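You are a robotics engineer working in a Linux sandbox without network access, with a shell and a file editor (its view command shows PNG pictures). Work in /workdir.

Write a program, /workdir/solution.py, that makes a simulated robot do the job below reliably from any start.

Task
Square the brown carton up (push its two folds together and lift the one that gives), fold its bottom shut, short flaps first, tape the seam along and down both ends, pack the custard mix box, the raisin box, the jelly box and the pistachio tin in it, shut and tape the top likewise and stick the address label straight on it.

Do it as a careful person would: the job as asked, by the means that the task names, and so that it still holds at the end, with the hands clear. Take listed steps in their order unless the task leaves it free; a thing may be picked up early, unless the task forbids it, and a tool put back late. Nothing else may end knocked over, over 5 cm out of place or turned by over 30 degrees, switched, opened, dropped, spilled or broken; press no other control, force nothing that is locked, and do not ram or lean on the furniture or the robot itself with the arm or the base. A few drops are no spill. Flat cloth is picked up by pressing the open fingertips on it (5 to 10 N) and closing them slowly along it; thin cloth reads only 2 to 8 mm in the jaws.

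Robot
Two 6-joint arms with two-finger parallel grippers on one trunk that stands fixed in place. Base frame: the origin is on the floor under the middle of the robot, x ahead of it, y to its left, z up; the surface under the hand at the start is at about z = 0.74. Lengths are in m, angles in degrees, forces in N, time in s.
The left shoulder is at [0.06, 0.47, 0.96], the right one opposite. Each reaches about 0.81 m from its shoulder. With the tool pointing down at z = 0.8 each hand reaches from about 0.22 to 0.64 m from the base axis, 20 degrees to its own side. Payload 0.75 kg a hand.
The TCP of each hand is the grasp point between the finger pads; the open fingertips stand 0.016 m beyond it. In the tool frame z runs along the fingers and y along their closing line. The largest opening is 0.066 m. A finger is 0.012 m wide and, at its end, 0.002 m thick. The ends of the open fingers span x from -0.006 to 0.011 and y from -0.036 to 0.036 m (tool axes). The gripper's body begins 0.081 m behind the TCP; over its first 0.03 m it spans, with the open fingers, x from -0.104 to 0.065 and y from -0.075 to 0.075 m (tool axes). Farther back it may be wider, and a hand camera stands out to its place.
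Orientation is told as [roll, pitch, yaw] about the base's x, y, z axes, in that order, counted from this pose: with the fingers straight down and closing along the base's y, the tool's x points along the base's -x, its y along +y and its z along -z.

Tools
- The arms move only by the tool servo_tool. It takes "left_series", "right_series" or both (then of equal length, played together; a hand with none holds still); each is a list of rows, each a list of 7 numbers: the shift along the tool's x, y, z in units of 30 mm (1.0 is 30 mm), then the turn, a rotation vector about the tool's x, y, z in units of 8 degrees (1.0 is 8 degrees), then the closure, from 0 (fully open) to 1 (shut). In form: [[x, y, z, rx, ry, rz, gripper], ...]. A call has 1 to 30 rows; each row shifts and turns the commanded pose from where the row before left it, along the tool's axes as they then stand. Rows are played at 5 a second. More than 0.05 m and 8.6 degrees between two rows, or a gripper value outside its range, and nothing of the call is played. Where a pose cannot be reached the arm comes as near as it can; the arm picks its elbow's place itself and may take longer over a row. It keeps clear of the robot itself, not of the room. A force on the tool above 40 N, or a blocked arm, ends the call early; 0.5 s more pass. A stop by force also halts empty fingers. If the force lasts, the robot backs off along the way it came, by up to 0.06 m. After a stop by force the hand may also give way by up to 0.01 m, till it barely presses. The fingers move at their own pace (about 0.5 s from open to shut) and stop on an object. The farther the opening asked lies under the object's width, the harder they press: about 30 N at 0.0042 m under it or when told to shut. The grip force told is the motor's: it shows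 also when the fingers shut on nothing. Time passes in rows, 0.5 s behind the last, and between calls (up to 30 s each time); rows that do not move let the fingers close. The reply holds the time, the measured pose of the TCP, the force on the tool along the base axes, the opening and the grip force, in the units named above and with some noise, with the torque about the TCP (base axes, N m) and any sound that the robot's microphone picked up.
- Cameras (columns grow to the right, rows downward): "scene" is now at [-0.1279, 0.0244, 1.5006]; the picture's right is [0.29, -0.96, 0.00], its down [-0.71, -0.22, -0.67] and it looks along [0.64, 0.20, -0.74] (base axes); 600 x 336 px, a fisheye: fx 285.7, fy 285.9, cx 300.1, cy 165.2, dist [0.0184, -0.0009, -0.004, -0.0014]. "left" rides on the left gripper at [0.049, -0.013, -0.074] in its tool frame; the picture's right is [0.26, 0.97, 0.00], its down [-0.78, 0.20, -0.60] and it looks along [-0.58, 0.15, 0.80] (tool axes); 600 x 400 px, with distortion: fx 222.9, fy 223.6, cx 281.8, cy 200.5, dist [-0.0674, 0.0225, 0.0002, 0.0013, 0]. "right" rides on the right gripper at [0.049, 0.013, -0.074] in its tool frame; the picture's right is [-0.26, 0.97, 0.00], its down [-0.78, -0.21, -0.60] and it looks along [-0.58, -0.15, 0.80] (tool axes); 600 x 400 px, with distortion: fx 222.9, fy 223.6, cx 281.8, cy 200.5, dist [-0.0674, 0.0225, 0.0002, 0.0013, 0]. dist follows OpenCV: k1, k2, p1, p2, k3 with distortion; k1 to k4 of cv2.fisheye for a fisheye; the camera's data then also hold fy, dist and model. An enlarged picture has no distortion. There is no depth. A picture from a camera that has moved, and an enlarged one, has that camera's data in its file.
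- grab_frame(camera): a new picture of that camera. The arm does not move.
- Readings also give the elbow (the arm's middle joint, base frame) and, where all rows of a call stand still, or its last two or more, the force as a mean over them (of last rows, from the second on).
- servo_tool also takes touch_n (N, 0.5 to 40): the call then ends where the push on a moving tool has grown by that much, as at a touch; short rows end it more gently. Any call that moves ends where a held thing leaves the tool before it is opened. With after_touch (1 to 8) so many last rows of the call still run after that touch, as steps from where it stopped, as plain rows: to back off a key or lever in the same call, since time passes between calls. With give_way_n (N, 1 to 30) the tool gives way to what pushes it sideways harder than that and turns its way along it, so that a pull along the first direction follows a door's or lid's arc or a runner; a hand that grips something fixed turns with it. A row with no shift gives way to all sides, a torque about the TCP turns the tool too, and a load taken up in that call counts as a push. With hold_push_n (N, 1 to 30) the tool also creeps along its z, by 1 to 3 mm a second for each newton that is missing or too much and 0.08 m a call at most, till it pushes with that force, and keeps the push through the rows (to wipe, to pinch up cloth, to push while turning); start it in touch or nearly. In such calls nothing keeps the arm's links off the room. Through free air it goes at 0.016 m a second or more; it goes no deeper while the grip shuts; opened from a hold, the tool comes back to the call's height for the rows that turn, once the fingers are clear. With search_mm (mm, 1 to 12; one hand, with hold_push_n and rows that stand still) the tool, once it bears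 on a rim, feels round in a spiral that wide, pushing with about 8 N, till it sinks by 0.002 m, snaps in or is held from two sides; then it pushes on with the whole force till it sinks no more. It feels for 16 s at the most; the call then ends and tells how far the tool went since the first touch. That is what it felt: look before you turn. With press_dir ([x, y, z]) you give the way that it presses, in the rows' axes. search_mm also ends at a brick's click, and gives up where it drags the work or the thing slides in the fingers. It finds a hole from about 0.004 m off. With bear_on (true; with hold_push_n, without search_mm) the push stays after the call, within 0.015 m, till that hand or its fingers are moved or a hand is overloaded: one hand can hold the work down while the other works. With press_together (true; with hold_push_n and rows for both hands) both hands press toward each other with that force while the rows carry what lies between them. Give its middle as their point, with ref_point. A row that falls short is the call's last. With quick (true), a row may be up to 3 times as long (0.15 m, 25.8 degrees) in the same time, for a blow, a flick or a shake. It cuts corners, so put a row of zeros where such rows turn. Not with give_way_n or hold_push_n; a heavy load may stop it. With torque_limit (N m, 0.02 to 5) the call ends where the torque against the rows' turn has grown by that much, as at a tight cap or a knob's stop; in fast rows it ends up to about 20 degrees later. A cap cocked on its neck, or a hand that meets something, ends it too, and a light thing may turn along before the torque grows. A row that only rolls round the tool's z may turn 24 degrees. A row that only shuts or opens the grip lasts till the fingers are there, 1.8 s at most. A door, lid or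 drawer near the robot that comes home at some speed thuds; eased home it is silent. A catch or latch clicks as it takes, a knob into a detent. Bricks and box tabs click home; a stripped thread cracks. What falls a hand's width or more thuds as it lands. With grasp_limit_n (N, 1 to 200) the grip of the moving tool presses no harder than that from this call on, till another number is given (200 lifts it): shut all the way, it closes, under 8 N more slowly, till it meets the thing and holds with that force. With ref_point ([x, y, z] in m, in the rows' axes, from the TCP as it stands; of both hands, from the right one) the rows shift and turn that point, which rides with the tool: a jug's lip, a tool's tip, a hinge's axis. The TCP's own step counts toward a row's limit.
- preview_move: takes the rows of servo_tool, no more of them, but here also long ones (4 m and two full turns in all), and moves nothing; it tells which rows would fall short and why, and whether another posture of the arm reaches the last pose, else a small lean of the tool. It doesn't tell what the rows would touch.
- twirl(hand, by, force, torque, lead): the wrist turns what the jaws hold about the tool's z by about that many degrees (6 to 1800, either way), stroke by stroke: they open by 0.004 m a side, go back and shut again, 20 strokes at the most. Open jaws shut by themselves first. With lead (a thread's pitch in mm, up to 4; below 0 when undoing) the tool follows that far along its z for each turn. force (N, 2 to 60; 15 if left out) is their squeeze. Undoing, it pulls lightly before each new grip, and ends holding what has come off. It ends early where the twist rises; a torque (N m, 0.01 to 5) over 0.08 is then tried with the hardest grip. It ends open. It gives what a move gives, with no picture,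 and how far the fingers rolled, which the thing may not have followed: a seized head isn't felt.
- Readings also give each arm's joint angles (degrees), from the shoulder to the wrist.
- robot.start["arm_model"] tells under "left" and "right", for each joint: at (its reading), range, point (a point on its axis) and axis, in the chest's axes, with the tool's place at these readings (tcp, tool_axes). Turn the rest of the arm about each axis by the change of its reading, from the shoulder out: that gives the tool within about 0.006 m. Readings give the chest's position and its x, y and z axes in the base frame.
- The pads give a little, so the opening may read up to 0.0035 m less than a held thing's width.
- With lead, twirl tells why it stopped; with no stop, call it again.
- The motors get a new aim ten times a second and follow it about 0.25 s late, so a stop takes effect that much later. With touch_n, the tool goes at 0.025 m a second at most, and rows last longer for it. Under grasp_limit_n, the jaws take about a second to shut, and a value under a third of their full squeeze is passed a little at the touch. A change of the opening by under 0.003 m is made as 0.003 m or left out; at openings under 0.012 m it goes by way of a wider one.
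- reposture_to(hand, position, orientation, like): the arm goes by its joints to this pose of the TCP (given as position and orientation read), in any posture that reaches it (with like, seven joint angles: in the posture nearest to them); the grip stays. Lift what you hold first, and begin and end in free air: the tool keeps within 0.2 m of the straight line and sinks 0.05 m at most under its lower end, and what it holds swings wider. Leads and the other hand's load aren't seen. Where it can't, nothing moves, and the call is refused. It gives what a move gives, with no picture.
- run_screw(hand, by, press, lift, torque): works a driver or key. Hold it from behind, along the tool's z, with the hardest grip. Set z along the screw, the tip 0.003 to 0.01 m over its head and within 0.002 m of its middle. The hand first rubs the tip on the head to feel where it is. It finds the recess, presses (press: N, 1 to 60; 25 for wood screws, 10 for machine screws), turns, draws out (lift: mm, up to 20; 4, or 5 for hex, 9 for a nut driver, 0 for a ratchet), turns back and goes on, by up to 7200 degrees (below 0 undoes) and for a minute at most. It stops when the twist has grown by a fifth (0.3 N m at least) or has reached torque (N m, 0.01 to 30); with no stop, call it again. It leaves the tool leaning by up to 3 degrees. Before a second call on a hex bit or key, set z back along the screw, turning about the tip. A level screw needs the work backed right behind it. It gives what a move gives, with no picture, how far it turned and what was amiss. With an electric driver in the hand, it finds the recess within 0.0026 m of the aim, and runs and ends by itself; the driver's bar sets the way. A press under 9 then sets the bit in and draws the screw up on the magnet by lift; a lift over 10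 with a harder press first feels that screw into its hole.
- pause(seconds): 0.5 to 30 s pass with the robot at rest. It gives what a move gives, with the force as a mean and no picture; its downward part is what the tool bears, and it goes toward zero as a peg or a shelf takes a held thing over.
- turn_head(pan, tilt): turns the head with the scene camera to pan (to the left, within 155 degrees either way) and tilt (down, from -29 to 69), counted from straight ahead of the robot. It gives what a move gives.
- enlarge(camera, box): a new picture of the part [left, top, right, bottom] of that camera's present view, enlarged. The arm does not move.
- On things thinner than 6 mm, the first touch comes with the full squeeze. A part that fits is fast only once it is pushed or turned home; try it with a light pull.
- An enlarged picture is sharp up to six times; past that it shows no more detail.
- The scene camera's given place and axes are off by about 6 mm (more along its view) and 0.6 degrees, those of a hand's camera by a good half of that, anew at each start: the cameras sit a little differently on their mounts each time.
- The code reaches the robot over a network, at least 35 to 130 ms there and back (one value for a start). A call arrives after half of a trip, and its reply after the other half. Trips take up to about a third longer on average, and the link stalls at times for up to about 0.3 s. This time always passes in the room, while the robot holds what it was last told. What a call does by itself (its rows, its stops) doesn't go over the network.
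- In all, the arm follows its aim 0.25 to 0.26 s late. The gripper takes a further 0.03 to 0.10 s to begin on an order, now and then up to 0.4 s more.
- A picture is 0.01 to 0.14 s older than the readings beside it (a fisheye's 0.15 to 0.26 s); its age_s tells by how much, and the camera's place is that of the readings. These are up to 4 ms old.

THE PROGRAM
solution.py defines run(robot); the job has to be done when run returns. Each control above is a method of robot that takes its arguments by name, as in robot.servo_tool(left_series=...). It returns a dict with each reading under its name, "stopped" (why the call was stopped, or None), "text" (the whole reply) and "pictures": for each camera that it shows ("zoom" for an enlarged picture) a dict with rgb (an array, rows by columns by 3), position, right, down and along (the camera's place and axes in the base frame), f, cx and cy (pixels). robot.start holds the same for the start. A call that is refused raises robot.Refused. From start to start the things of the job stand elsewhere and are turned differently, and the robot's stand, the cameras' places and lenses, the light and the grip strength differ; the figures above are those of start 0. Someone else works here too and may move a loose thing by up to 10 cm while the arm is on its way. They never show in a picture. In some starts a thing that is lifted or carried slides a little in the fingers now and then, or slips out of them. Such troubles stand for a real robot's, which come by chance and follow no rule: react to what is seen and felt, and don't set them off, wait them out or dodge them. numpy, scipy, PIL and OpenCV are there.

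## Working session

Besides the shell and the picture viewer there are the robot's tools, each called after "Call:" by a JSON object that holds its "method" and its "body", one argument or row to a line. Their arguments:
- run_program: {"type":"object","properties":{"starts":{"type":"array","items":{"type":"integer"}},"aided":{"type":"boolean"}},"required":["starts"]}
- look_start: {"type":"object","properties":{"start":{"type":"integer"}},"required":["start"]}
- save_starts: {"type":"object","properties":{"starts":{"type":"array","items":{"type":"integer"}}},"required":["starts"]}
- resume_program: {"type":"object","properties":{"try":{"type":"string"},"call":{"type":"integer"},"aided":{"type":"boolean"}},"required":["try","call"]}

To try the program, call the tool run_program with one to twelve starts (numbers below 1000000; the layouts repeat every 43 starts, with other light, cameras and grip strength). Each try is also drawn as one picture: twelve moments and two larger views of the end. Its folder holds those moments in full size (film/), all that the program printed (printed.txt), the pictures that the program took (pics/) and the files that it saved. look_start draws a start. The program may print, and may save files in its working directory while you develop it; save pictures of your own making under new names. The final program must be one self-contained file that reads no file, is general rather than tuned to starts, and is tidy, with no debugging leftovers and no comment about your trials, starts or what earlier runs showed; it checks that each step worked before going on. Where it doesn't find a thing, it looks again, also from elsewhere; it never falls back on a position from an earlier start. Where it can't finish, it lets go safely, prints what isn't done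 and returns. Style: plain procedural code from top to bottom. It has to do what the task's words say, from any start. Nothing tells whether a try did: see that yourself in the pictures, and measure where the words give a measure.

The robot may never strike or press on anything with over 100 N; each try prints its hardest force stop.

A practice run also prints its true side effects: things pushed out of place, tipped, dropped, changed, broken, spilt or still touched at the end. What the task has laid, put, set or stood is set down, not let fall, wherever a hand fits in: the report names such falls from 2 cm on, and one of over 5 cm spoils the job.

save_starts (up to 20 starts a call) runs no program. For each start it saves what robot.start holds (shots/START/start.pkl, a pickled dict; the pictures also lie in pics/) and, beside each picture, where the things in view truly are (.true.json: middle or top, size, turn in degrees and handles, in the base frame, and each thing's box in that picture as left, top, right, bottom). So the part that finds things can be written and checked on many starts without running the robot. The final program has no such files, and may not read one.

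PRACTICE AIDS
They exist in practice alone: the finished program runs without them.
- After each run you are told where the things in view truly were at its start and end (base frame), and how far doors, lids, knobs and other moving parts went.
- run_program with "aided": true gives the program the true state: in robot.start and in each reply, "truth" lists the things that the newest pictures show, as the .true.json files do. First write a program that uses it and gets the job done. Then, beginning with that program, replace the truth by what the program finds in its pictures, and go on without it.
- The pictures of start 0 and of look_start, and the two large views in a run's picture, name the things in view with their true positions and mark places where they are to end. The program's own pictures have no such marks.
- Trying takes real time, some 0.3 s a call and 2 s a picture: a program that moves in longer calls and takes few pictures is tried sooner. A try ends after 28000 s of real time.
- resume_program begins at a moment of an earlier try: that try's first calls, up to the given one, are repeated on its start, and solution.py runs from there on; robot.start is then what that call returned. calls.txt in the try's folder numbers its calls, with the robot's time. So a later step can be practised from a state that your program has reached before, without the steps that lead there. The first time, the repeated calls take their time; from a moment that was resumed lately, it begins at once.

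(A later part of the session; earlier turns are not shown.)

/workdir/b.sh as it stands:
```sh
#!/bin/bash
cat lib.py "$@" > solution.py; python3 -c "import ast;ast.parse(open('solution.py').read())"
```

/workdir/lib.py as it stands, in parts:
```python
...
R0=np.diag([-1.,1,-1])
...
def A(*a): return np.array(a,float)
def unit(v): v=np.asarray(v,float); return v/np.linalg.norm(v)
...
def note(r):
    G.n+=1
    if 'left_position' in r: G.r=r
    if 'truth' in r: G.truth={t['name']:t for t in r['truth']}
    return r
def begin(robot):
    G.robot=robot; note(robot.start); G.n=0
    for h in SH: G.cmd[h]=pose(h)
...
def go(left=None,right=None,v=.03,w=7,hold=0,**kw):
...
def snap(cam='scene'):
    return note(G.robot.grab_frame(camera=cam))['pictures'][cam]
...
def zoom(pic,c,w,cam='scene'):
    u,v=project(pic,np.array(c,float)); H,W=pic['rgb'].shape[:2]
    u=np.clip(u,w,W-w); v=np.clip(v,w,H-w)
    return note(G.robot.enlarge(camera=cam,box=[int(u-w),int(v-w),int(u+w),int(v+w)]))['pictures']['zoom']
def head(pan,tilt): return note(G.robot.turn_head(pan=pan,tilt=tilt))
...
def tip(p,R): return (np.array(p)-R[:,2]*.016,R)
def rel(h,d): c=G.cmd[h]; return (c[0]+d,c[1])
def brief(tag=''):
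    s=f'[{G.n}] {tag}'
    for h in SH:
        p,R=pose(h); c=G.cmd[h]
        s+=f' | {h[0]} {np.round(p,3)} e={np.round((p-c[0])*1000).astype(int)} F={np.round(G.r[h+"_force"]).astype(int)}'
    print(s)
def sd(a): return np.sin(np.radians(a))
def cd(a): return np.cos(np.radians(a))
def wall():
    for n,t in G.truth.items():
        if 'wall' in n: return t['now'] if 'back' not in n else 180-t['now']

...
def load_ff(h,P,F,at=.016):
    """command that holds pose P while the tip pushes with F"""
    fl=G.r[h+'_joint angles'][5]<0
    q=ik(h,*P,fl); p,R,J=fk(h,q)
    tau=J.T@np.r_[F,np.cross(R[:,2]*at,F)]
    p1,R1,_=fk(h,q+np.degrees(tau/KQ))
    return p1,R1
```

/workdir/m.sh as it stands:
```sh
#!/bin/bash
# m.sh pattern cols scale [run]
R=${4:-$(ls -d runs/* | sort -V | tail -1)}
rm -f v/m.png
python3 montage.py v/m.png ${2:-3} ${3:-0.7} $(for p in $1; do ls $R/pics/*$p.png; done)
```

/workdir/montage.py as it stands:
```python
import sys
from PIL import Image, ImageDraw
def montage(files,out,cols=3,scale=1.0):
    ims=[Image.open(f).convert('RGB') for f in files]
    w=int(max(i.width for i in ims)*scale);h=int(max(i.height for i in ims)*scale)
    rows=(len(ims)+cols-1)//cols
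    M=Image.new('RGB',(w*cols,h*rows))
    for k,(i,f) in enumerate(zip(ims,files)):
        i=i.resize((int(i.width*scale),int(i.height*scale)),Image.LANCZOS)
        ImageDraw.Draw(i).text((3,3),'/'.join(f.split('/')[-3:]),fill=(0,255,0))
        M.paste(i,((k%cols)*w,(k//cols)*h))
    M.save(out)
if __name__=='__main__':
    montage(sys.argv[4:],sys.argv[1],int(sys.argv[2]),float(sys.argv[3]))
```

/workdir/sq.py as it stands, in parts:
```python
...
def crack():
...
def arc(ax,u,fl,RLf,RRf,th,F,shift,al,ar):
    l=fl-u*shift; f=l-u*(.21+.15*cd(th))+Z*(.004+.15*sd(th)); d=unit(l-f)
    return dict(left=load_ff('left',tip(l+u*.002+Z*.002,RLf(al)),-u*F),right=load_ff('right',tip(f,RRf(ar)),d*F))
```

Call:
{"method": "run_program", "body": {
  "starts": [19],
  "aided": true
}}

```text
start 19: the program ran to its end; ended at 50 s after 28 calls; force stops 0; side effects: kit carton is still touched; picture: runs/013_start19/film.png
truly, at the start (base frame, m): brown carton middle [0.397, -0.025, 0.742], turned -90.0 degrees; custard mix box middle [0.288, 0.195, 0.771], turned -87.0 degrees; brown carton inside top [0.35, -0.025, 0.818], turned -90.0 degrees; raisin box middle [0.398, 0.19, 0.765], turned -87.0 degrees; jelly box middle [0.398, 0.31, 0.764], turned -3.0 degrees; pistachio tin middle [0.288, 0.32, 0.771], turned -90.0 degrees; address label middle [0.572, 0.2, 0.815], turned -90.0 degrees; brown carton left bottom flap middle [0.31, 0.005, 0.748], turned to 0.0 degrees (shut 90.0, open 0.0); brown carton front bottom flap middle [0.306, -0.025, 0.742], turned to 0.0 degrees (shut 90.0, open 0.0); brown carton left wall middle [0.397, 0.005, 0.748], turned to 2.0 degrees (shut 90.0, open 0.0); brown carton back bottom flap middle [0.306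, -0.175, 0.751], turned to 0.0 degrees (shut 90.0, open 0.0); brown carton back wall middle [0.397, -0.175, 0.751], turned to 178.0 degrees (shut 90.0, open 0.0); brown carton left top flap middle [0.485, 0.005, 0.748], turned to 0.0 degrees (shut 90.0, open 0.0); brown carton front top flap middle [0.489, -0.025, 0.742], turned to 0.0 degrees (shut 90.0, open 0.0); brown carton back top flap middle [0.489, -0.175, 0.751], turned to 0.0 degrees (shut 90.0, open 0.0); goods board middle [0.348, 0.25, 0.745], turned -90.0 degrees
truly, at the end (base frame, m): brown carton middle [0.397, -0.144, 0.742], turned -91.0 degrees; custard mix box middle [0.288, 0.195, 0.771], turned -87.0 degrees; brown carton inside top [0.35, -0.143, 0.818], turned -91.0 degrees; raisin box middle [0.397, 0.181, 0.765], turned -90.0 degrees; jelly box middle [0.398, 0.31, 0.764], turned -3.0 degrees; pistachio tin middle [0.288, 0.32, 0.771], turned -90.0 degrees; address label middle [0.572, 0.2, 0.815], turned -90.0 degrees; brown carton left wall middle [0.398, -0.102, 0.785], turned to 31.6 degrees (shut 90.0, open 0.0); red tape gun middle [0.468, -0.44, 0.769], turned 10.0 degrees; brown carton left top flap middle [0.485, -0.103, 0.785], turned to 0.0 degrees (shut 90.0, open 0.0); brown carton left bottom flap middle [0.31, -0.101, 0.785], turned to 0.0 degrees (shut 90.0, open 0.0); brown carton right wall middle [0.395, -0.314, 0.781], turned to 31.6 degrees (shut 90.0, open 0.0); brown carton front top flap middle [0.489, -0.145, 0.742], turned to 0.1 degrees (shut 90.0, open 0.0); brown carton front bottom flap middle [0.306, -0.143, 0.742], turned to 0.0 degrees (shut 90.0, open 0.0); brown carton right top flap middle [0.482, -0.314, 0.782], turned to 1.2 degrees (shut 90.0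, open 0.0); brown carton right bottom flap middle [0.307, -0.313, 0.781], turned to 0.0 degrees (shut 90.0, open 0.0)
truly, parts that move: brown carton left bottom flap turns from 90 (shut) to 0 (open) degrees: 0 at the start, 0 to 0 on the way, 0 at the end; brown carton front bottom flap turns from 90 (shut) to 0 (open) degrees: 0 at the start, 0 to 0 on the way, 0 at the end; brown carton left wall turns from 90 (shut) to 0 (open) degrees: 2 at the start, 2 to 95.7 on the way, 31.6 at the end; brown carton back bottom flap turns from 90 (shut) to 0 (open) degrees: 0 at the start, 0 to 0 on the way, 0 at the end; brown carton back wall turns from 90 (shut) to 0 (open) degrees: 178 at the start, 84.3 to 178 on the way, 148.4 at the end; brown carton left top flap turns from 90 (shut) to 0 (open) degrees: 0 at the start, 0 to 0 on the way, 0 at the end; brown carton front top flap turns from 90 (shut) to 0 (open) degrees: 0 at the start, 0 to 0.1 on the way, 0.1 at the end; brown carton back top flap turns from 90 (shut) to 0 (open) degrees: 0 at the start, 0 to 0 on the way, 0 at the end
```

```bash
cd /workdir; R=$(ls -d runs/* | sort -V | tail -1); cat $R/log.txt | cut -c1-170; ./m.sh zoom 3 0.7
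```

```text
[5] 0.0091 2.0 | l [0.398 0.096 0.755] e=[1 2 2] F=[-4  4  3] | r [ 0.395 -0.293  0.762] e=[-2  4  2] F=[-2  0  2]
[6] 0.0091 2.0 | l [0.398 0.095 0.755] e=[1 1 1] F=[-3  2  1] | r [ 0.395 -0.293  0.762] e=[-2  4  3] F=[-2 -1  3]
[7] 0.0081 2.0 | l [0.397 0.087 0.756] e=[4 5 0] F=[-4  7  2] | r [ 0.395 -0.288  0.761] e=[ 0 -2  1] F=[-3 -4  2]
[8] 0.0086 2.0 | l [0.398 0.087 0.756] e=[12 17 -4] F=[-1 10  1] | r [ 0.396 -0.287  0.762] e=[  5 -11   0] F=[-2 -9  2]
[9] 0.0088 2.2 | l [0.399 0.087 0.756] e=[23 32 -9] F=[-2 17  0] | r [ 0.395 -0.287  0.762] e=[ 12 -25  -3] F=[  1 -16  -1]
[10] 0.0284 9.9 | l [0.399 0.086 0.756] e=[23 32 -8] F=[-1 16  0] | r [ 0.395 -0.286  0.781] e=[ 11 -23  -8] F=[  3 -14  -4]
[11] 20 14.1 | l [0.397 0.087 0.756] e=[12 18 -7] F=[-1 11  0] | r [ 0.393 -0.282  0.802] e=[  4 -17  -8] F=[  1 -11  -2]
[12] 30 11.3 | l [0.402 0.076 0.757] e=[11 17 -3] F=[-4 11  2] | r [ 0.396 -0.291  0.827] e=[ 3 -8 -5] F=[ 3 -7 -1]
[13] 45 11.3 | l [0.411 0.056 0.754] e=[17 21 -3] F=[-5 15  5] | r [ 0.4   -0.305  0.856] e=[  5 -11  -5] F=[ 3 -7 -1]
[15] 60 55.5 | l [0.398 0.016 0.754] e=[ 5  9 -2] F=[-2  7  1] | r [ 0.396 -0.3    0.878] e=[ 1 -6 -6] F=[ 4 -3 -2]
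[16] 75 73.0 | l [ 0.402 -0.012  0.752] e=[10  9 -3] F=[-4  6  1] | r [ 0.396 -0.29   0.895] e=[ 1 -1 -2] F=[ 2 -2  1]
[17] 90 87.0 | l [ 0.405 -0.02   0.752] e=[13 11 -3] F=[-3  8  2] | r [ 0.395 -0.263  0.901] e=[ 0 -2 -1] F=[ 0 -2  4]
[19] 98 95.6 | l [ 0.401 -0.023  0.752] e=[ 8  7 -3] F=[-4  6  1] | r [ 0.395 -0.246  0.901] e=[ 0 -6  1] F=[-3 -4  4]
[21] 85 84.9 | l [ 0.399 -0.026  0.752] e=[ 2  1 -1] F=[-2  2  0] | r [ 0.398 -0.275  0.901] e=[ 1  1 -2] F=[ 3  1 -1]
[22] 70 44.400000000000006 | l [ 0.399 -0.026  0.752] e=[ 2  1 -1] F=[-2  2  1] | r [ 0.398 -0.311  0.896] e=[1 3 2] F=[1 1 2]
[23] 55 44.4 | l [ 0.399 -0.026  0.752] e=[ 2  1 -1] F=[-1  2  1] | r [ 0.397 -0.346  0.877] e=[0 3 1] F=[0 0 1]
[24] 40 38.0 | l [ 0.399 -0.026  0.752] e=[ 2  0 -1] F=[0 2 1] | r [ 0.395 -0.374  0.849] e=[-2  4  0] F=[-3  0  1]
[25] 25 31.0 | l [ 0.399 -0.026  0.752] e=[ 2  0 -1] F=[-1  2  2] | r [ 0.396 -0.394  0.817] e=[-1  5  1] F=[-2  1  3]
   A leftW=31.6 leftT=0.0 leftB=0.0 rightW=31.6 frontT=0.1 frontB=0.0 rightT=1.3 rightB=0.0 [([0.35, -0.143, 0.818], -91.0)]
   A leftW=31.6 leftT=0.0 leftB=0.0 rightW=31.6 frontT=0.1 frontB=0.0 rightT=1.2 rightB=0.0 [([0.35, -0.143, 0.818], -91.0)]
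```

View /workdir/v/m.png

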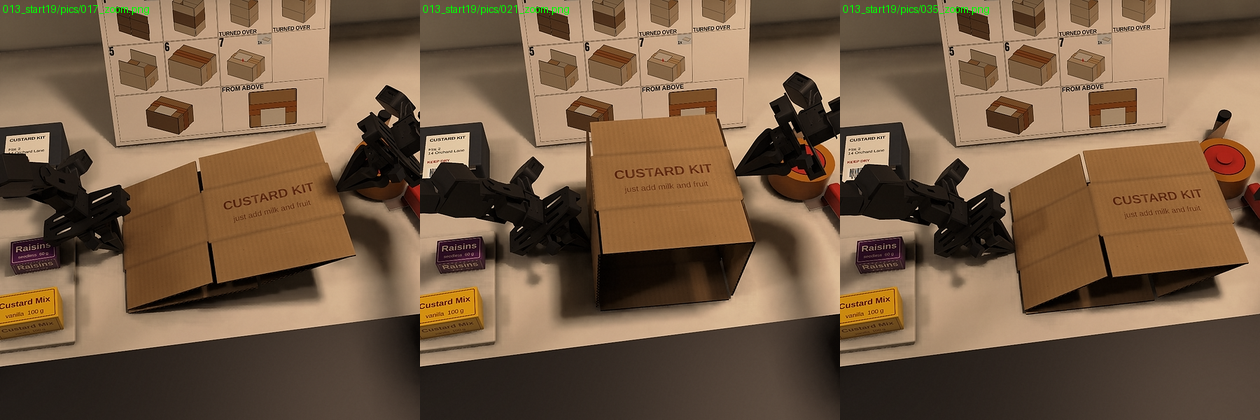

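```bash
cd /workdir; cat > e2.py <<'E'
def run(robot):
    begin(robot)
    head(-8,55); p=snap()
    c=crack(); ax,u,fl,RLf,RRf=c
    for th,F,sh,al,ar in ((20,12,0,22,35),(30,9,.02,22,40),(45,6,.05,22,45),(60,4,.08,30,50),(75,3,.11,44,50),(90,3,.12,46,40),(98,3,.12,46,30)):
        go(**arc(*c,th,F,sh,al,ar),v=.01,hold=1); brief(f'{th} {wall()}')
    piv=fl-u*(.12+.21)+Z*.004
    def at(th,F,tl):
        f=piv-u*.15*cd(th)+Z*.15*sd(th); d=unit(-Z+u*.25)
        return load_ff('right',tip(f,RRf(tl)),d*F)
    go(right=at(100,8,25),v=.01,hold=1); brief(wall())
    go(left=rel('left',u*.06+Z*.06),v=.01,hold=1); brief(wall())
    go(left=(A(.3,.25,1.0),R0))
    for top in (120,145,170):
        for th in list(range(110,top+1,12))+[top]:
            go(right=at(th,5,15),v=.01,hold=1); brief(f'{th} {wall()}')
        zoom(p,[.4,-.1,.8],100)
        note(robot.pause(seconds=2))
        for th in list(range(top-10,89,-15))+[88]:
            go(right=at(th,3,15),v=.01,hold=1); brief(f'back {th} {wall()}')
        if top==120: continue
        go(right=rel('right',Z*.03),v=.01,hold=4); brief(f'free {wall()}')
        zoom(p,[.4,-.1,.8],100)
        if wall()<70: break
        go(right=at(wall(),5,15),v=.01,hold=1)
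E
./b.sh sq.py e2.py
```

```text
(no output)
```

Call:
{"method": "run_program", "body": {
  "starts": [19],
  "aided": true
}}

```text
start 19: the program ran to its end; ended at 92 s after 59 calls; force stops 4, the hardest at 42 N; side effects: kit carton back is still touched; picture: runs/014_start19/film.png
truly, at the start (base frame, m): brown carton middle [0.397, -0.025, 0.742], turned -90.0 degrees; custard mix box middle [0.288, 0.195, 0.771], turned -87.0 degrees; brown carton inside top [0.35, -0.025, 0.818], turned -90.0 degrees; raisin box middle [0.398, 0.19, 0.765], turned -87.0 degrees; jelly box middle [0.398, 0.31, 0.764], turned -3.0 degrees; pistachio tin middle [0.288, 0.32, 0.771], turned -90.0 degrees; address label middle [0.572, 0.2, 0.815], turned -90.0 degrees; brown carton left bottom flap middle [0.31, 0.005, 0.748], turned to 0.0 degrees (shut 90.0, open 0.0); brown carton front bottom flap middle [0.306, -0.025, 0.742], turned to 0.0 degrees (shut 90.0, open 0.0); brown carton left wall middle [0.397, 0.005, 0.748], turned to 2.0 degrees (shut 90.0, open 0.0); brown carton back bottom flap middle [0.306, -0.175, 0.751], turned to 0.0 degrees (shut 90.0, open 0.0); brown carton back wall middle [0.397, -0.175, 0.751], turned to 178.0 degrees (shut 90.0, open 0.0); brown carton left top flap middle [0.485, 0.005, 0.748], turned to 0.0 degrees (shut 90.0, open 0.0); brown carton front top flap middle [0.489, -0.025, 0.742], turned to 0.0 degrees (shut 90.0, open 0.0); brown carton back top flap middle [0.489, -0.175, 0.751], turned to 0.0 degrees (shut 90.0, open 0.0); goods board middle [0.348, 0.25, 0.745], turned -90.0 degrees
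truly, at the end (base frame, m): brown carton middle [0.405, -0.168, 0.742], turned -95.0 degrees; custard mix box middle [0.288, 0.195, 0.771], turned -87.0 degrees; raisin box middle [0.398, 0.19, 0.765], turned -87.0 degrees; jelly box middle [0.398, 0.31, 0.764], turned -3.0 degrees; pistachio tin middle [0.288, 0.32, 0.771], turned -90.0 degrees; address label middle [0.572, 0.2, 0.815], turned -90.0 degrees; brown carton back wall middle [0.405, -0.16, 0.895], turned to 86.9 degrees (shut 90.0, open 0.0); brown carton right wall middle [0.396, -0.271, 0.819], turned to 93.1 degrees (shut 90.0, open 0.0); brown carton back bottom flap middle [0.314, -0.153, 0.895], turned to 0.0 degrees (shut 90.0, open 0.0); brown carton back top flap middle [0.496, -0.167, 0.895], turned to 0.0 degrees (shut 90.0, open 0.0); brown carton right bottom flap middle [0.309, -0.264, 0.818], turned to 0.0 degrees (shut 90.0, open 0.0); brown carton right top flap middle [0.484, -0.278, 0.818], turned to 0.0 degrees (shut 90.0, open 0.0); brown carton front bottom flap middle [0.314, -0.161, 0.742], turned to 0.2 degrees (shut 90.0, open 0.0); brown carton front top flap middle [0.496, -0.176, 0.742], turned to 0.1 degrees (shut 90.0, open 0.0); brown carton left wall middle [0.414, -0.058, 0.818], turned to 93.1 degrees (shut 90.0, open 0.0); brown carton left bottom flap middle [0.327, -0.051, 0.818], turned to -0.0 degrees (shut 90.0, open 0.0)
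truly, parts that move: brown carton left bottom flap turns from 90 (shut) to 0 (open) degrees: 0 at the start, 0 to 0 on the way, -0 at the end; brown carton front bottom flap turns from 90 (shut) to 0 (open) degrees: 0 at the start, 0 to 0.2 on the way, 0.2 at the end; brown carton left wall turns from 90 (shut) to 0 (open) degrees: 2 at the start, 2 to 135 on the way, 93.1 at the end; brown carton back bottom flap turns from 90 (shut) to 0 (open) degrees: 0 at the start, 0 to 0 on the way, 0 at the end; brown carton back wall turns from 90 (shut) to 0 (open) degrees: 178 at the start, 45 to 178 on the way, 86.9 at the end; brown carton left top flap turns from 90 (shut) to 0 (open) degrees: 0 at the start, 0 to 0 on the way, 0 at the end; brown carton front top flap turns from 90 (shut) to 0 (open) degrees: 0 at the start, 0 to 0.1 on the way, 0.1 at the end; brown carton back top flap turns from 90 (shut) to 0 (open) degrees: 0 at the start, 0 to 0 on the way, 0 at the end
```

```bash
cd /workdir; R=$(ls -d runs/* | sort -V | tail -1); tail -n +6 $R/log.txt | cut -c1-170; ./m.sh zoom 3 0.6
```

```text
[10] 0.0290 10.3 | l [0.4   0.086 0.756] e=[24 32 -9] F=[-3 16  1] | r [ 0.395 -0.286  0.782] e=[ 11 -23  -8] F=[  2 -13  -3]
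[11] 20 18.6 | l [0.399 0.088 0.756] e=[ 19  27 -10] F=[ 0 14 -2] | r [ 0.393 -0.28   0.803] e=[  8 -23  -8] F=[  0 -13  -2]
[12] 30 29.8 | l [0.402 0.072 0.758] e=[18 25 -6] F=[-3 13  0] | r [ 0.394 -0.285  0.828] e=[  6 -11  -4] F=[ 3 -8 -1]
[13] 45 44.7 | l [0.403 0.042 0.758] e=[16 18 -4] F=[-4 11  1] | r [ 0.395 -0.293  0.858] e=[ 4 -6 -3] F=[ 3 -5  0]
[14] 60 58.8 | l [0.4   0.015 0.756] e=[10 14 -3] F=[-3  8  1] | r [ 0.395 -0.295  0.88 ] e=[ 2 -4 -3] F=[ 1 -3  1]
[15] 75 75.0 | l [ 0.403 -0.016  0.756] e=[12  8  0] F=[0 5 0] | r [ 0.397 -0.291  0.896] e=[ 3 -5 -2] F=[-1 -3  2]
[16] 90 90.2 | l [ 0.399 -0.024  0.752] e=[ 8  9 -4] F=[-4  7  1] | r [ 0.394 -0.258  0.904] e=[ 0 -2 -1] F=[ 1 -2  2]
[17] 98 96.8 | l [ 0.402 -0.022  0.752] e=[12 11 -4] F=[-3  9  1] | r [ 0.396 -0.24   0.905] e=[ 2 -7  0] F=[-1 -6  6]
[18] 97.6 | l [ 0.405 -0.02   0.752] e=[14 12 -4] F=[-2 10  1] | r [ 0.397 -0.237  0.905] e=[ 6 -7  7] F=[-5 -7 11]
[19] 98.9 | l [0.39  0.026 0.805] e=[  0  -1 -11] F=[ 3 -4 -5] | r [ 0.396 -0.233  0.905] e=[ 5 -3  7] F=[ 0 -2  7]
[21] 110 109.2 | l [0.3   0.251 0.995] e=[ 0  1 -5] F=[ 0  0 -2] | r [ 0.395 -0.203  0.9  ] e=[ 2 -1  5] F=[-2 -2  3]
[22] 120 120.0 | l [0.3   0.251 0.995] e=[ 0  1 -5] F=[ 1  0 -3] | r [ 0.392 -0.178  0.889] e=[-2  1  5] F=[-3  0  4]
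[25] back 110 112.7 | l [0.3   0.251 0.996] e=[ 0  1 -4] F=[ 2 -1 -3] | r [ 0.391 -0.195  0.897] e=[-4  8  0] F=[1 4 4]
[26] back 95 98.1 | l [0.3   0.251 0.996] e=[ 0  1 -3] F=[ 0  0 -2] | r [ 0.394 -0.235  0.906] e=[-1  6  1] F=[3 3 5]
[27] back 88 91.2 | l [0.3   0.251 0.997] e=[ 0  1 -3] F=[ 0  0 -2] | r [ 0.394 -0.253  0.908] e=[-1  6  1] F=[1 1 6]
[28] 110 109.7 | l [0.3   0.251 0.997] e=[ 0  1 -3] F=[ 0 -1 -2] | r [ 0.395 -0.206  0.9  ] e=[ 1 -3  5] F=[-1 -2  5]
[29] 122 123.1 | l [0.3   0.251 0.997] e=[ 0  1 -3] F=[ 1  0 -1] | r [ 0.393 -0.174  0.885] e=[0 1 4] F=[-3 -1  3]
[30] 134 135.0 | l [0.3   0.251 0.997] e=[ 0  1 -3] F=[ 1  0 -2] | r [ 0.391 -0.149  0.866] e=[-2  0  5] F=[-3 -1  2]
[31] 145 135.0 | l [0.3   0.251 0.998] e=[ 0  1 -2] F=[ 0 -1 -2] | r [ 0.404 -0.136  0.865] e=[12 -5 25] F=[ -6 -10  26]
[34] back 135 135.0 | l [0.3   0.25  0.998] e=[ 0  1 -2] F=[ 0 -1 -1] | r [ 0.392 -0.139  0.866] e=[-2  9  4] F=[3 5 5]
[35] back 120 125.1 | l [0.3   0.25  0.998] e=[ 0  1 -2] F=[ 1 -1  0] | r [ 0.394 -0.175  0.882] e=[-1  4 -4] F=[ 4  4 -1]
[36] back 105 110.1 | l [0.3   0.25  0.998] e=[ 0  1 -2] F=[ 2 -2 -1] | r [ 0.394 -0.21   0.9  ] e=[-1  4 -2] F=[2 4 2]
[37] back 90 95.2 | l [0.3   0.25  0.998] e=[ 0  1 -1] F=[ 0 -1 -1] | r [ 0.394 -0.25   0.907] e=[-1  4  1] F=[2 2 3]
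[38] back 88 93.5 | l [0.3   0.25  0.998] e=[ 0  1 -1] F=[ 1 -1 -1] | r [ 0.394 -0.254  0.907] e=[-1  5  1] F=[1 1 5]
[39] free 91.1 | l [0.3   0.25  0.999] e=[ 1  0 -1] F=[ 1 -1  0] | r [ 0.391 -0.26   0.929] e=[-4 -2 -7] F=[ 1  1 -3]
[42] 110 111.8 | l [0.3   0.25  0.999] e=[ 0  0 -1] F=[ 1  0 -1] | r [ 0.393 -0.203  0.901] e=[-1  0  6] F=[-1 -1  4]
[43] 122 125.3 | l [0.3   0.25  0.999] e=[ 0  0 -1] F=[ 0 -1  0] | r [ 0.391 -0.176  0.884] e=[-2 -2  3] F=[-3 -2  2]
[44] 134 135.0 | l [0.3   0.25  0.999] e=[ 0  0 -1] F=[ 1  0 -1] | r [ 0.393 -0.153  0.868] e=[ 0 -3  6] F=[-4 -5  7]
[45] 146 135.0 | l [0.3   0.25  0.999] e=[ 0  0 -1] F=[ 0 -2  0] | r [ 0.404 -0.133  0.868] e=[12 -3 30] F=[ -8 -12  28]
STOP 46 stopped in row 4 (right hand): the force on the tool passed its limit at 41 N (the readings are from after the stop); the commanded pose is now the measured one
[46] 158 135.0 | l [0.3   0.25  0.999] e=[ 0  1 -1] F=[ 1 -1  2] | r [ 0.41  -0.121  0.868] e=[0 0 0] F=[3 4 3]
STOP 47 stopped in row 7 (right hand): the force on the tool passed 
[47] 170 135.0 | l [0.3   0.25  0.999] e=[ 0  1 -1] F=[ 2 -2  1] | r [ 0.417 -0.113  0.868] e=[0 0 0] F=[3 4 3]
STOP 48 stopped in row 7 (right hand): the force on the tool passed 
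[48] 170 135.0 | l [0.3   0.251 0.999] e=[ 0  1 -1] F=[ 1 -2  1] | r [ 0.421 -0.108  0.868] e=[0 0 0] F=[3 3 3]
STOP 51 stopped in row 8 (right hand): the force on the tool passed 
[51] back 160 135.0 | l [0.3   0.251 0.998] e=[ 0  1 -1] F=[ 1 -1  1] | r [ 0.422 -0.107  0.868] e=[0 0 0] F=[0 1 5]
[52] back 145 135.0 | l [0.3   0.251 0.998] e=[ 0  1 -1] F=[ 2 -1  0] | r [ 0.407 -0.118  0.868] e=[13 13 26] F=[ 8  7 16]
[53] back 130 135.0 | l [0.3   0.251 0.998] e=[ 0  1 -1] F=[1 0 1] | r [ 0.395 -0.153  0.868] e=[ 0  5 -3] F=[5 4 0]
[54] back 115 122.4 | l [0.3   0.251 0.998] e=[ 0  1 -1] F=[1 0 1] | r [ 0.395 -0.186  0.888] e=[ 0  5 -4] F=[4 3 0]
[55] back 100 110.2 | l [0.3   0.251 0.998] e=[ 0  1 -1] F=[ 0 -1  1] | r [ 0.395 -0.223  0.902] e=[ 0  5 -2] F=[4 3 0]
[56] back 88 100.2 | l [0.3   0.251 0.998] e=[ 0  1 -2] F=[ 1 -1  0] | r [ 0.394 -0.249  0.909] e=[-1 10  3] F=[1 3 5]
[57] free 92.8 | l [0.3   0.251 0.998] e=[ 0  1 -2] F=[ 0 -2  0] | r [ 0.392 -0.259  0.93 ] e=[-3  0 -7] F=[ 1  0 -3]
```

View /workdir/v/m.png

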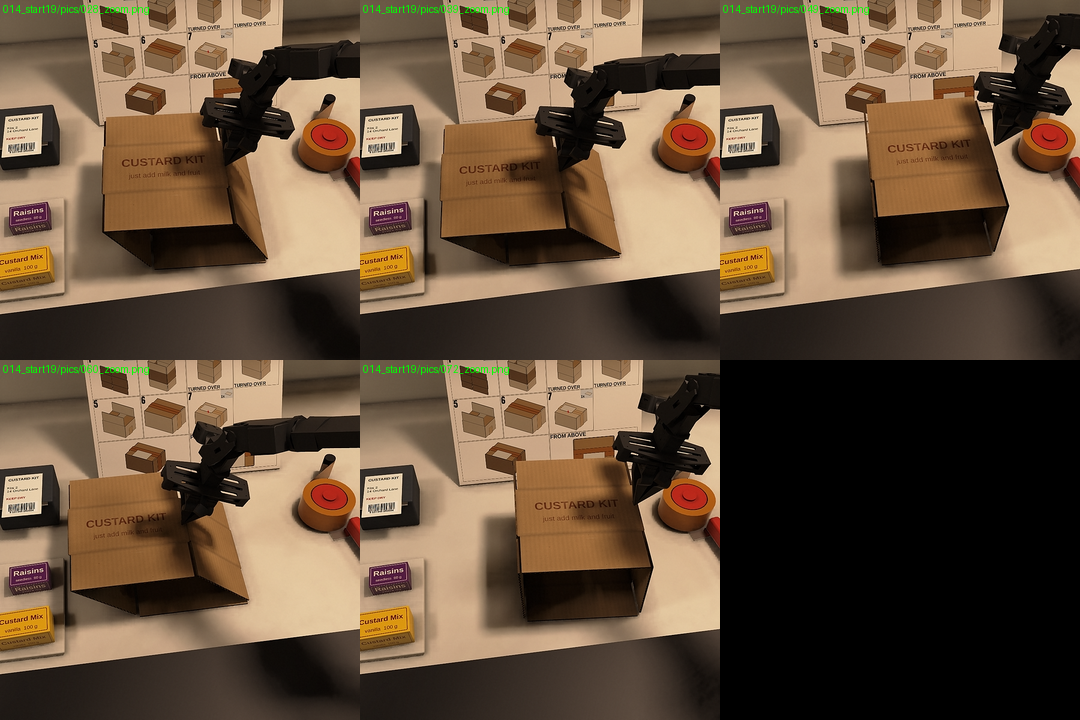

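```bash
cd /workdir && ls && cat lib.py && cat sq.py && cat e2.py && cat b.sh m.sh
```

```text
b.sh
dl.py
e1.py
e2.py
e3.py
fitk.py
lib.py
m.sh
montage.py
pics
runs
shots
solution.py
sq.py
start0
v
import numpy as np, cv2, pickle
from scipy.spatial.transform import Rotation as Rot
np.set_printoptions(precision=4, suppress=True, linewidth=200)
R0=np.diag([-1.,1,-1])
X,Y,Z=np.eye(3)
def A(*a): return np.array(a,float)
def unit(v): v=np.asarray(v,float); return v/np.linalg.norm(v)
def rot(axis,deg): return Rot.from_rotvec(unit(axis)*np.radians(deg)).as_matrix()
def ori(o): return Rot.from_euler('xyz',o,degrees=True).as_matrix()@R0
def euler(R): return Rot.from_matrix(R@R0).as_euler('xyz',degrees=True)
def frame(z,x=None,y=None):
    z=unit(z)
    if x is not None:
        x=unit(np.asarray(x,float)-z*(z@x)); y=np.cross(z,x)
    else:
        y=unit(np.asarray(y,float)-z*(z@y)); x=np.cross(y,z)
    return np.column_stack([x,y,z])
SH={'left':A(.06,.47,.96),'right':A(.06,-.47,.96)}
SG={'left':-1,'right':1}
def ik(h,p,R,flip=False):
    w=p-.1997*R[:,2]-SH[h]
    q1=np.arctan2(w[1],w[0]); r=np.hypot(w[0],w[1]); d=np.hypot(r,w[2])
    a,b=.3059,.3
    if d>a+b: return None
    t=np.arctan2(r,w[2])-np.arccos(np.clip((a*a+d*d-b*b)/(2*a*d),-1,1))
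    e=A(a*np.sin(t),a*np.cos(t)); f=A(r,w[2])-e
    pit=np.arctan2(-f[1],f[0])
    q2=np.degrees(t)-11.31; q4=np.degrees(pit)+90-q2
    F=rot(Z,np.degrees(q1))@rot(Y,np.degrees(pit))
    M=F.T@R@rot(Y,-90)@rot(X,180)@np.eye(3)
    M=F.T@R@(rot(Y,90).T@R0).T
    q5,q6,q7=Rot.from_matrix(M).as_euler('XYX',degrees=True)
    if flip: q5,q6,q7=(q5%360)-180,-q6,(q7%360)-180
    s=SG[h]
    return A(s*np.degrees(q1),q2,q4,s*q5,q6,s*q7)
class S: pass
G=S(); G.cmd={}; G.grip={'left':0.,'right':0.}; G.r=None; G.robot=None; G.n=0; G.seen=False
def pose(h): return np.array(G.r[h+'_position']),ori(G.r[h+'_orientation'])
def note(r):
    G.n+=1
    if 'left_position' in r: G.r=r
    if 'truth' in r: G.truth={t['name']:t for t in r['truth']}
    return r
def begin(robot):
    G.robot=robot; note(robot.start); G.n=0
    for h in SH: G.cmd[h]=pose(h)
def interp(a,b,n):
    rv=Rot.from_matrix(a[1].T@b[1]).as_rotvec()
    return [(a[0]+(b[0]-a[0])*i/n,a[1]@Rot.from_rotvec(rv*i/n).as_matrix()) for i in range(1,n+1)]
def nsteps(a,b,v,w):
    return max(1,int(np.ceil(max(np.linalg.norm(b[0]-a[0])/v,np.degrees(Rot.from_matrix(a[1].T@b[1]).magnitude())/w)-1e-6)))
def rows(h,path,g):
    p,R=G.cmd[h]; out=[]
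    for k,(p1,R1) in enumerate(path):
        out.append([float(x) for x in list(R.T@(p1-p)/.03)+list(np.degrees(Rot.from_matrix(R.T@R1).as_rotvec())/8)+[g[k] if np.ndim(g) else g]])
        p,R=p1,R1
    return out
def play(paths,**kw):
    n=len(next(iter(paths.values())))
    for i in range(0,n,30):
        a={h+'_series':rows(h,P[i:i+30],G.grip[h]) for h,P in paths.items()}
        r=note(G.robot.servo_tool(**a,**kw))
        for h,P in paths.items(): G.cmd[h]=P[i:i+30][-1]
        pickle.dump((G.n,dict(G.cmd),{k:v for k,v in r.items() if k!='pictures'}),_dat); _dat.flush()
        short=[(k,v) for k,v in r.items() if 'out of reach' in k]
        if short: print('SHORT',G.n,short); raise RuntimeError('short')
        if r['stopped']:
            print('STOP',G.n,r['stopped'][:60] if G.seen else r['stopped']); G.seen=True
            for h in paths: G.cmd[h]=pose(h)
            break
    return r
def go(left=None,right=None,v=.03,w=7,hold=0,**kw):
    T={h:t for h,t in (('left',left),('right',right)) if t is not None}
    T={h:(t if isinstance(t,list) else [t]) for h,t in T.items()}
    P={h:[] for h in T}; cur={h:G.cmd[h] for h in T}
    for k in range(max(len(t) for t in T.values())):
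        tg={h:t[min(k,len(t)-1)] for h,t in T.items()}
        tg={h:(np.array(t[0],float),t[1]) for h,t in tg.items()}
        n=max(nsteps(cur[h],tg[h],v,w) for h in T)
        for h in T: P[h]+=interp(cur[h],tg[h],n); cur[h]=tg[h]
    for h in T: P[h]+=[cur[h]]*hold
    return play(P,**kw)
def grip(h,g,**kw):
    G.grip[h]=g
    return play({h:[G.cmd[h]]},**kw)
def show(tag=''):
    s=f'[{G.n}] t={G.r["time_s"]} {tag}'
    for h in SH:
        p,R=pose(h); c=G.cmd[h]
        s+=f'\n   {h[0]} p={p} e={np.round((p-c[0])*1000,1)} er={np.round(np.degrees(Rot.from_matrix(R@c[1].T).as_rotvec()),1)} F={G.r[h+"_force"]} gap={G.r[h+"_finger_gap"]} ff={G.r[h+"_finger_force"]} q={[round(x) for x in np.delete(G.r[h+"_joint angles"],2)]}'
    print(s)
def snap(cam='scene'):
    return note(G.robot.grab_frame(camera=cam))['pictures'][cam]
def project(pic,P):
    d=np.atleast_2d(P)-pic['position']
    x,y,z=d@pic['right'],d@pic['down'],d@pic['along']
    m=pic.get('model'); k=pic.get('dist')
    if m=='fisheye':
        r=np.hypot(x,y)+1e-12;th=np.arctan2(r,z)
        td=th*(1+k[0]*th**2+k[1]*th**4+k[2]*th**6+k[3]*th**8); a,b=td*x/r,td*y/r
    else:
        a,b=x/z,y/z
        if m=='radial':
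            r2=a*a+b*b; s=1+k[0]*r2+k[1]*r2**2+k[4]*r2**3
            a,b=a*s+2*k[2]*a*b+k[3]*(r2+2*a*a),b*s+k[2]*(r2+2*b*b)+2*k[3]*a*b
    o=np.column_stack([pic['cx']+pic['f']*a,pic['cy']+pic.get('fy',pic['f'])*b])
    return o if np.ndim(P)>1 else o[0]
def ray(pic,uv):
    u=np.atleast_2d(np.array(uv,float))
    m=pic.get('model'); K=A([pic['f'],0,pic['cx']],[0,pic.get('fy',pic['f']),pic['cy']],[0,0,1])
    if m=='fisheye': n=cv2.fisheye.undistortPoints(u[:,None],K,np.array(pic['dist'],float))[:,0]
    elif m=='radial': n=cv2.undistortPoints(u[:,None],K,np.array(pic['dist'],float))[:,0]
    else: n=(u-[pic['cx'],pic['cy']])/pic['f']
    d=n[:,:1]*pic['right']+n[:,1:]*pic['down']+np.array(pic['along'])
    d/=np.linalg.norm(d,axis=1)[:,None]
    return d if np.ndim(uv)>1 else d[0]
def on_z(pic,uv,z):
    d=ray(pic,uv); return pic['position']+d*((z-pic['position'][2])/d[...,2])[...,None]
def zoom(pic,c,w,cam='scene'):
    u,v=project(pic,np.array(c,float)); H,W=pic['rgb'].shape[:2]
    u=np.clip(u,w,W-w); v=np.clip(v,w,H-w)
    return note(G.robot.enlarge(camera=cam,box=[int(u-w),int(v-w),int(u+w),int(v+w)]))['pictures']['zoom']
def head(pan,tilt): return note(G.robot.turn_head(pan=pan,tilt=tilt))
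CAMP={'left':A(.049,-.013,-.074),'right':A(.049,.013,-.074)}
def tr(*names):
    for n,t in G.truth.items():
        if not names or any(x in n for x in names):
            print('   T',n,{k:v for k,v in t.items() if k in('centre','top','yaw','tilt','now','pivot','axis','handles')})
_log=open('log.txt','w')
def print(*a):
    _log.write(' '.join(str(x) for x in a)+'\n'); _log.flush()
def ang():
    print('   A',' '.join(f"{n.replace('brown carton ','').replace(' flap','').replace('bottom','B').replace('top','T').replace(' wall','W').replace(' ','')}={t['now']}" for n,t in G.truth.items() if 'now' in t), [ (t.get('top'),t['yaw']) for n,t in G.truth.items() if 'inside' in n])
def settle(h,n=2,target=None):
    t=target or G.cmd[h]
    for i in range(n):
        p,R=pose(h); c=G.cmd[h]
        go(**{h:(c[0]+t[0]-p,t[1]@R.T@c[1])},hold=1)
def tip(p,R): return (np.array(p)-R[:,2]*.016,R)
def rel(h,d): c=G.cmd[h]; return (c[0]+d,c[1])
def brief(tag=''):
    s=f'[{G.n}] {tag}'
    for h in SH:
        p,R=pose(h); c=G.cmd[h]
        s+=f' | {h[0]} {np.round(p,3)} e={np.round((p-c[0])*1000).astype(int)} F={np.round(G.r[h+"_force"]).astype(int)}'
    print(s)
def sd(a): return np.sin(np.radians(a))
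def cd(a): return np.cos(np.radians(a))
def wall():
    for n,t in G.truth.items():
        if 'wall' in n: return t['now'] if 'back' not in n else 180-t['now']

_dat=open('dat.pkl','wb')
def fk(h,q):
    s=SG[h]; q=np.array(q,float)*[s,1,1,s,1,s]
    R1=rot(Z,q[0]); R2=R1@rot(Y,q[1]+11.31); e=SH[h]+R2@Z*.3059
    R3=R1@rot(Y,q[1]+q[2]-90); w=e+R3@X*.3
    R4=R3@rot(X,q[3]); R5=R4@rot(Y,q[4]); R6=R5@rot(X,q[5]); p=w+R6@X*.1997
    ax=[Z*s,R1@Y,R1@Y,R3@X*s,R4@Y,R5@X*s]; pt=[SH[h],SH[h],e,w,w,w]
    J=np.array([np.r_[np.cross(a,p-o),a] for a,o in zip(ax,pt)]).T
    return p,R6@rot(Y,90).T@R0,J
def joints(h): return np.delete(G.r[h+'_joint angles'],2)
KQ=A(68,240,220,55,70,10)
def load_ff(h,P,F,at=.016):
    """command that holds pose P while the tip pushes with F"""
    fl=G.r[h+'_joint angles'][5]<0
    q=ik(h,*P,fl); p,R,J=fk(h,q)
    tau=J.T@np.r_[F,np.cross(R[:,2]*at,F)]
    p1,R1,_=fk(h,q+np.degrees(tau/KQ))
    return p1,R1
def tipz(h): p,R=pose(h); return (p+R[:,2]*.016)[2]-.74
def crack():
    w=G.truth['brown carton back wall']; ax=-unit(w['axis']*A(1,1,0)); u=np.cross(Z,ax)
    fr=A(*w['pivot']); fr[2]=.74; fl=fr+u*.36
    G.grip['right']=1;G.grip['left']=1
    RLf=lambda a: frame(-u*sd(a)-Z*cd(a),x=-ax); RRf=lambda a: frame(u*sd(a)-Z*cd(a),x=-ax)
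    RL,RR=RLf(22),RRf(35); hl,hr=1,8.3
    go(left=tip(fl+u*.01+Z*.2,RL),right=tip(fr-u*.01+Z*.2,RR))
    go(left=[tip(fl+u*.012+Z*.02,RL),tip(fl+u*.012+Z*.001*hl,RL)],right=[tip(fr-u*.012+Z*.02,RR),tip(fr-u*.012+Z*.001*hr,RR)],v=.012,hold=1)
    ref={'left':tip(fl+Z*.001*hl,RL)[0],'right':tip(fr+Z*.001*hr,RR)[0]}
    off={h:np.zeros(3) for h in SH}
    for i,(F,up) in enumerate(((0,0),(0,0),(3,0),(8,0),(15,0),(15,25))):
        T={}
        for h,sg,R in (('left',-1,RL),('right',1,RR)):
            e=(ref[h]-pose(h)[0])*Z
            if not (up and h=='right'): off[h]+=e*.6
            T[h]=load_ff(h,(ref[h]+off[h]-u*sg*(.008 if i<2 else .003)+Z*up*.001*(h=='right'),R),u*sg*F)
        go(**T,v=.006,hold=1); brief(f'{tipz("right"):.4f} {wall()}')
    return ax,u,fl,RLf,RRf
def arc(ax,u,fl,RLf,RRf,th,F,shift,al,ar):
    l=fl-u*shift; f=l-u*(.21+.15*cd(th))+Z*(.004+.15*sd(th)); d=unit(l-f)
    return dict(left=load_ff('left',tip(l+u*.002+Z*.002,RLf(al)),-u*F),right=load_ff('right',tip(f,RRf(ar)),d*F))
def run(robot):
    begin(robot)
    head(-8,55); p=snap()
    c=crack(); ax,u,fl,RLf,RRf=c
    for th,F,sh,al,ar in ((20,12,0,22,35),(30,9,.02,22,40),(45,6,.05,22,45),(60,4,.08,30,50),(75,3,.11,44,50),(90,3,.12,46,40),(98,3,.12,46,30)):
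        go(**arc(*c,th,F,sh,al,ar),v=.01,hold=1); brief(f'{th} {wall()}')
    piv=fl-u*(.12+.21)+Z*.004
    def at(th,F,tl):
        f=piv-u*.15*cd(th)+Z*.15*sd(th); d=unit(-Z+u*.25)
        return load_ff('right',tip(f,RRf(tl)),d*F)
    go(right=at(100,8,25),v=.01,hold=1); brief(wall())
    go(left=rel('left',u*.06+Z*.06),v=.01,hold=1); brief(wall())
    go(left=(A(.3,.25,1.0),R0))
    for top in (120,145,170):
        for th in list(range(110,top+1,12))+[top]:
            go(right=at(th,5,15),v=.01,hold=1); brief(f'{th} {wall()}')
        zoom(p,[.4,-.1,.8],100)
        note(robot.pause(seconds=2))
        for th in list(range(top-10,89,-15))+[88]:
            go(right=at(th,3,15),v=.01,hold=1); brief(f'back {th} {wall()}')
        if top==120: continue
        go(right=rel('right',Z*.03),v=.01,hold=4); brief(f'free {wall()}')
        zoom(p,[.4,-.1,.8],100)
        if wall()<70: break
        go(right=at(wall(),5,15),v=.01,hold=1)
#!/bin/bash
cat lib.py "$@" > solution.py; python3 -c "import ast;ast.parse(open('solution.py').read())"
#!/bin/bash
# m.sh pattern cols scale [run]
R=${4:-$(ls -d runs/* | sort -V | tail -1)}
rm -f v/m.png
python3 montage.py v/m.png ${2:-3} ${3:-0.7} $(for p in $1; do ls $R/pics/*$p.png; done)
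```

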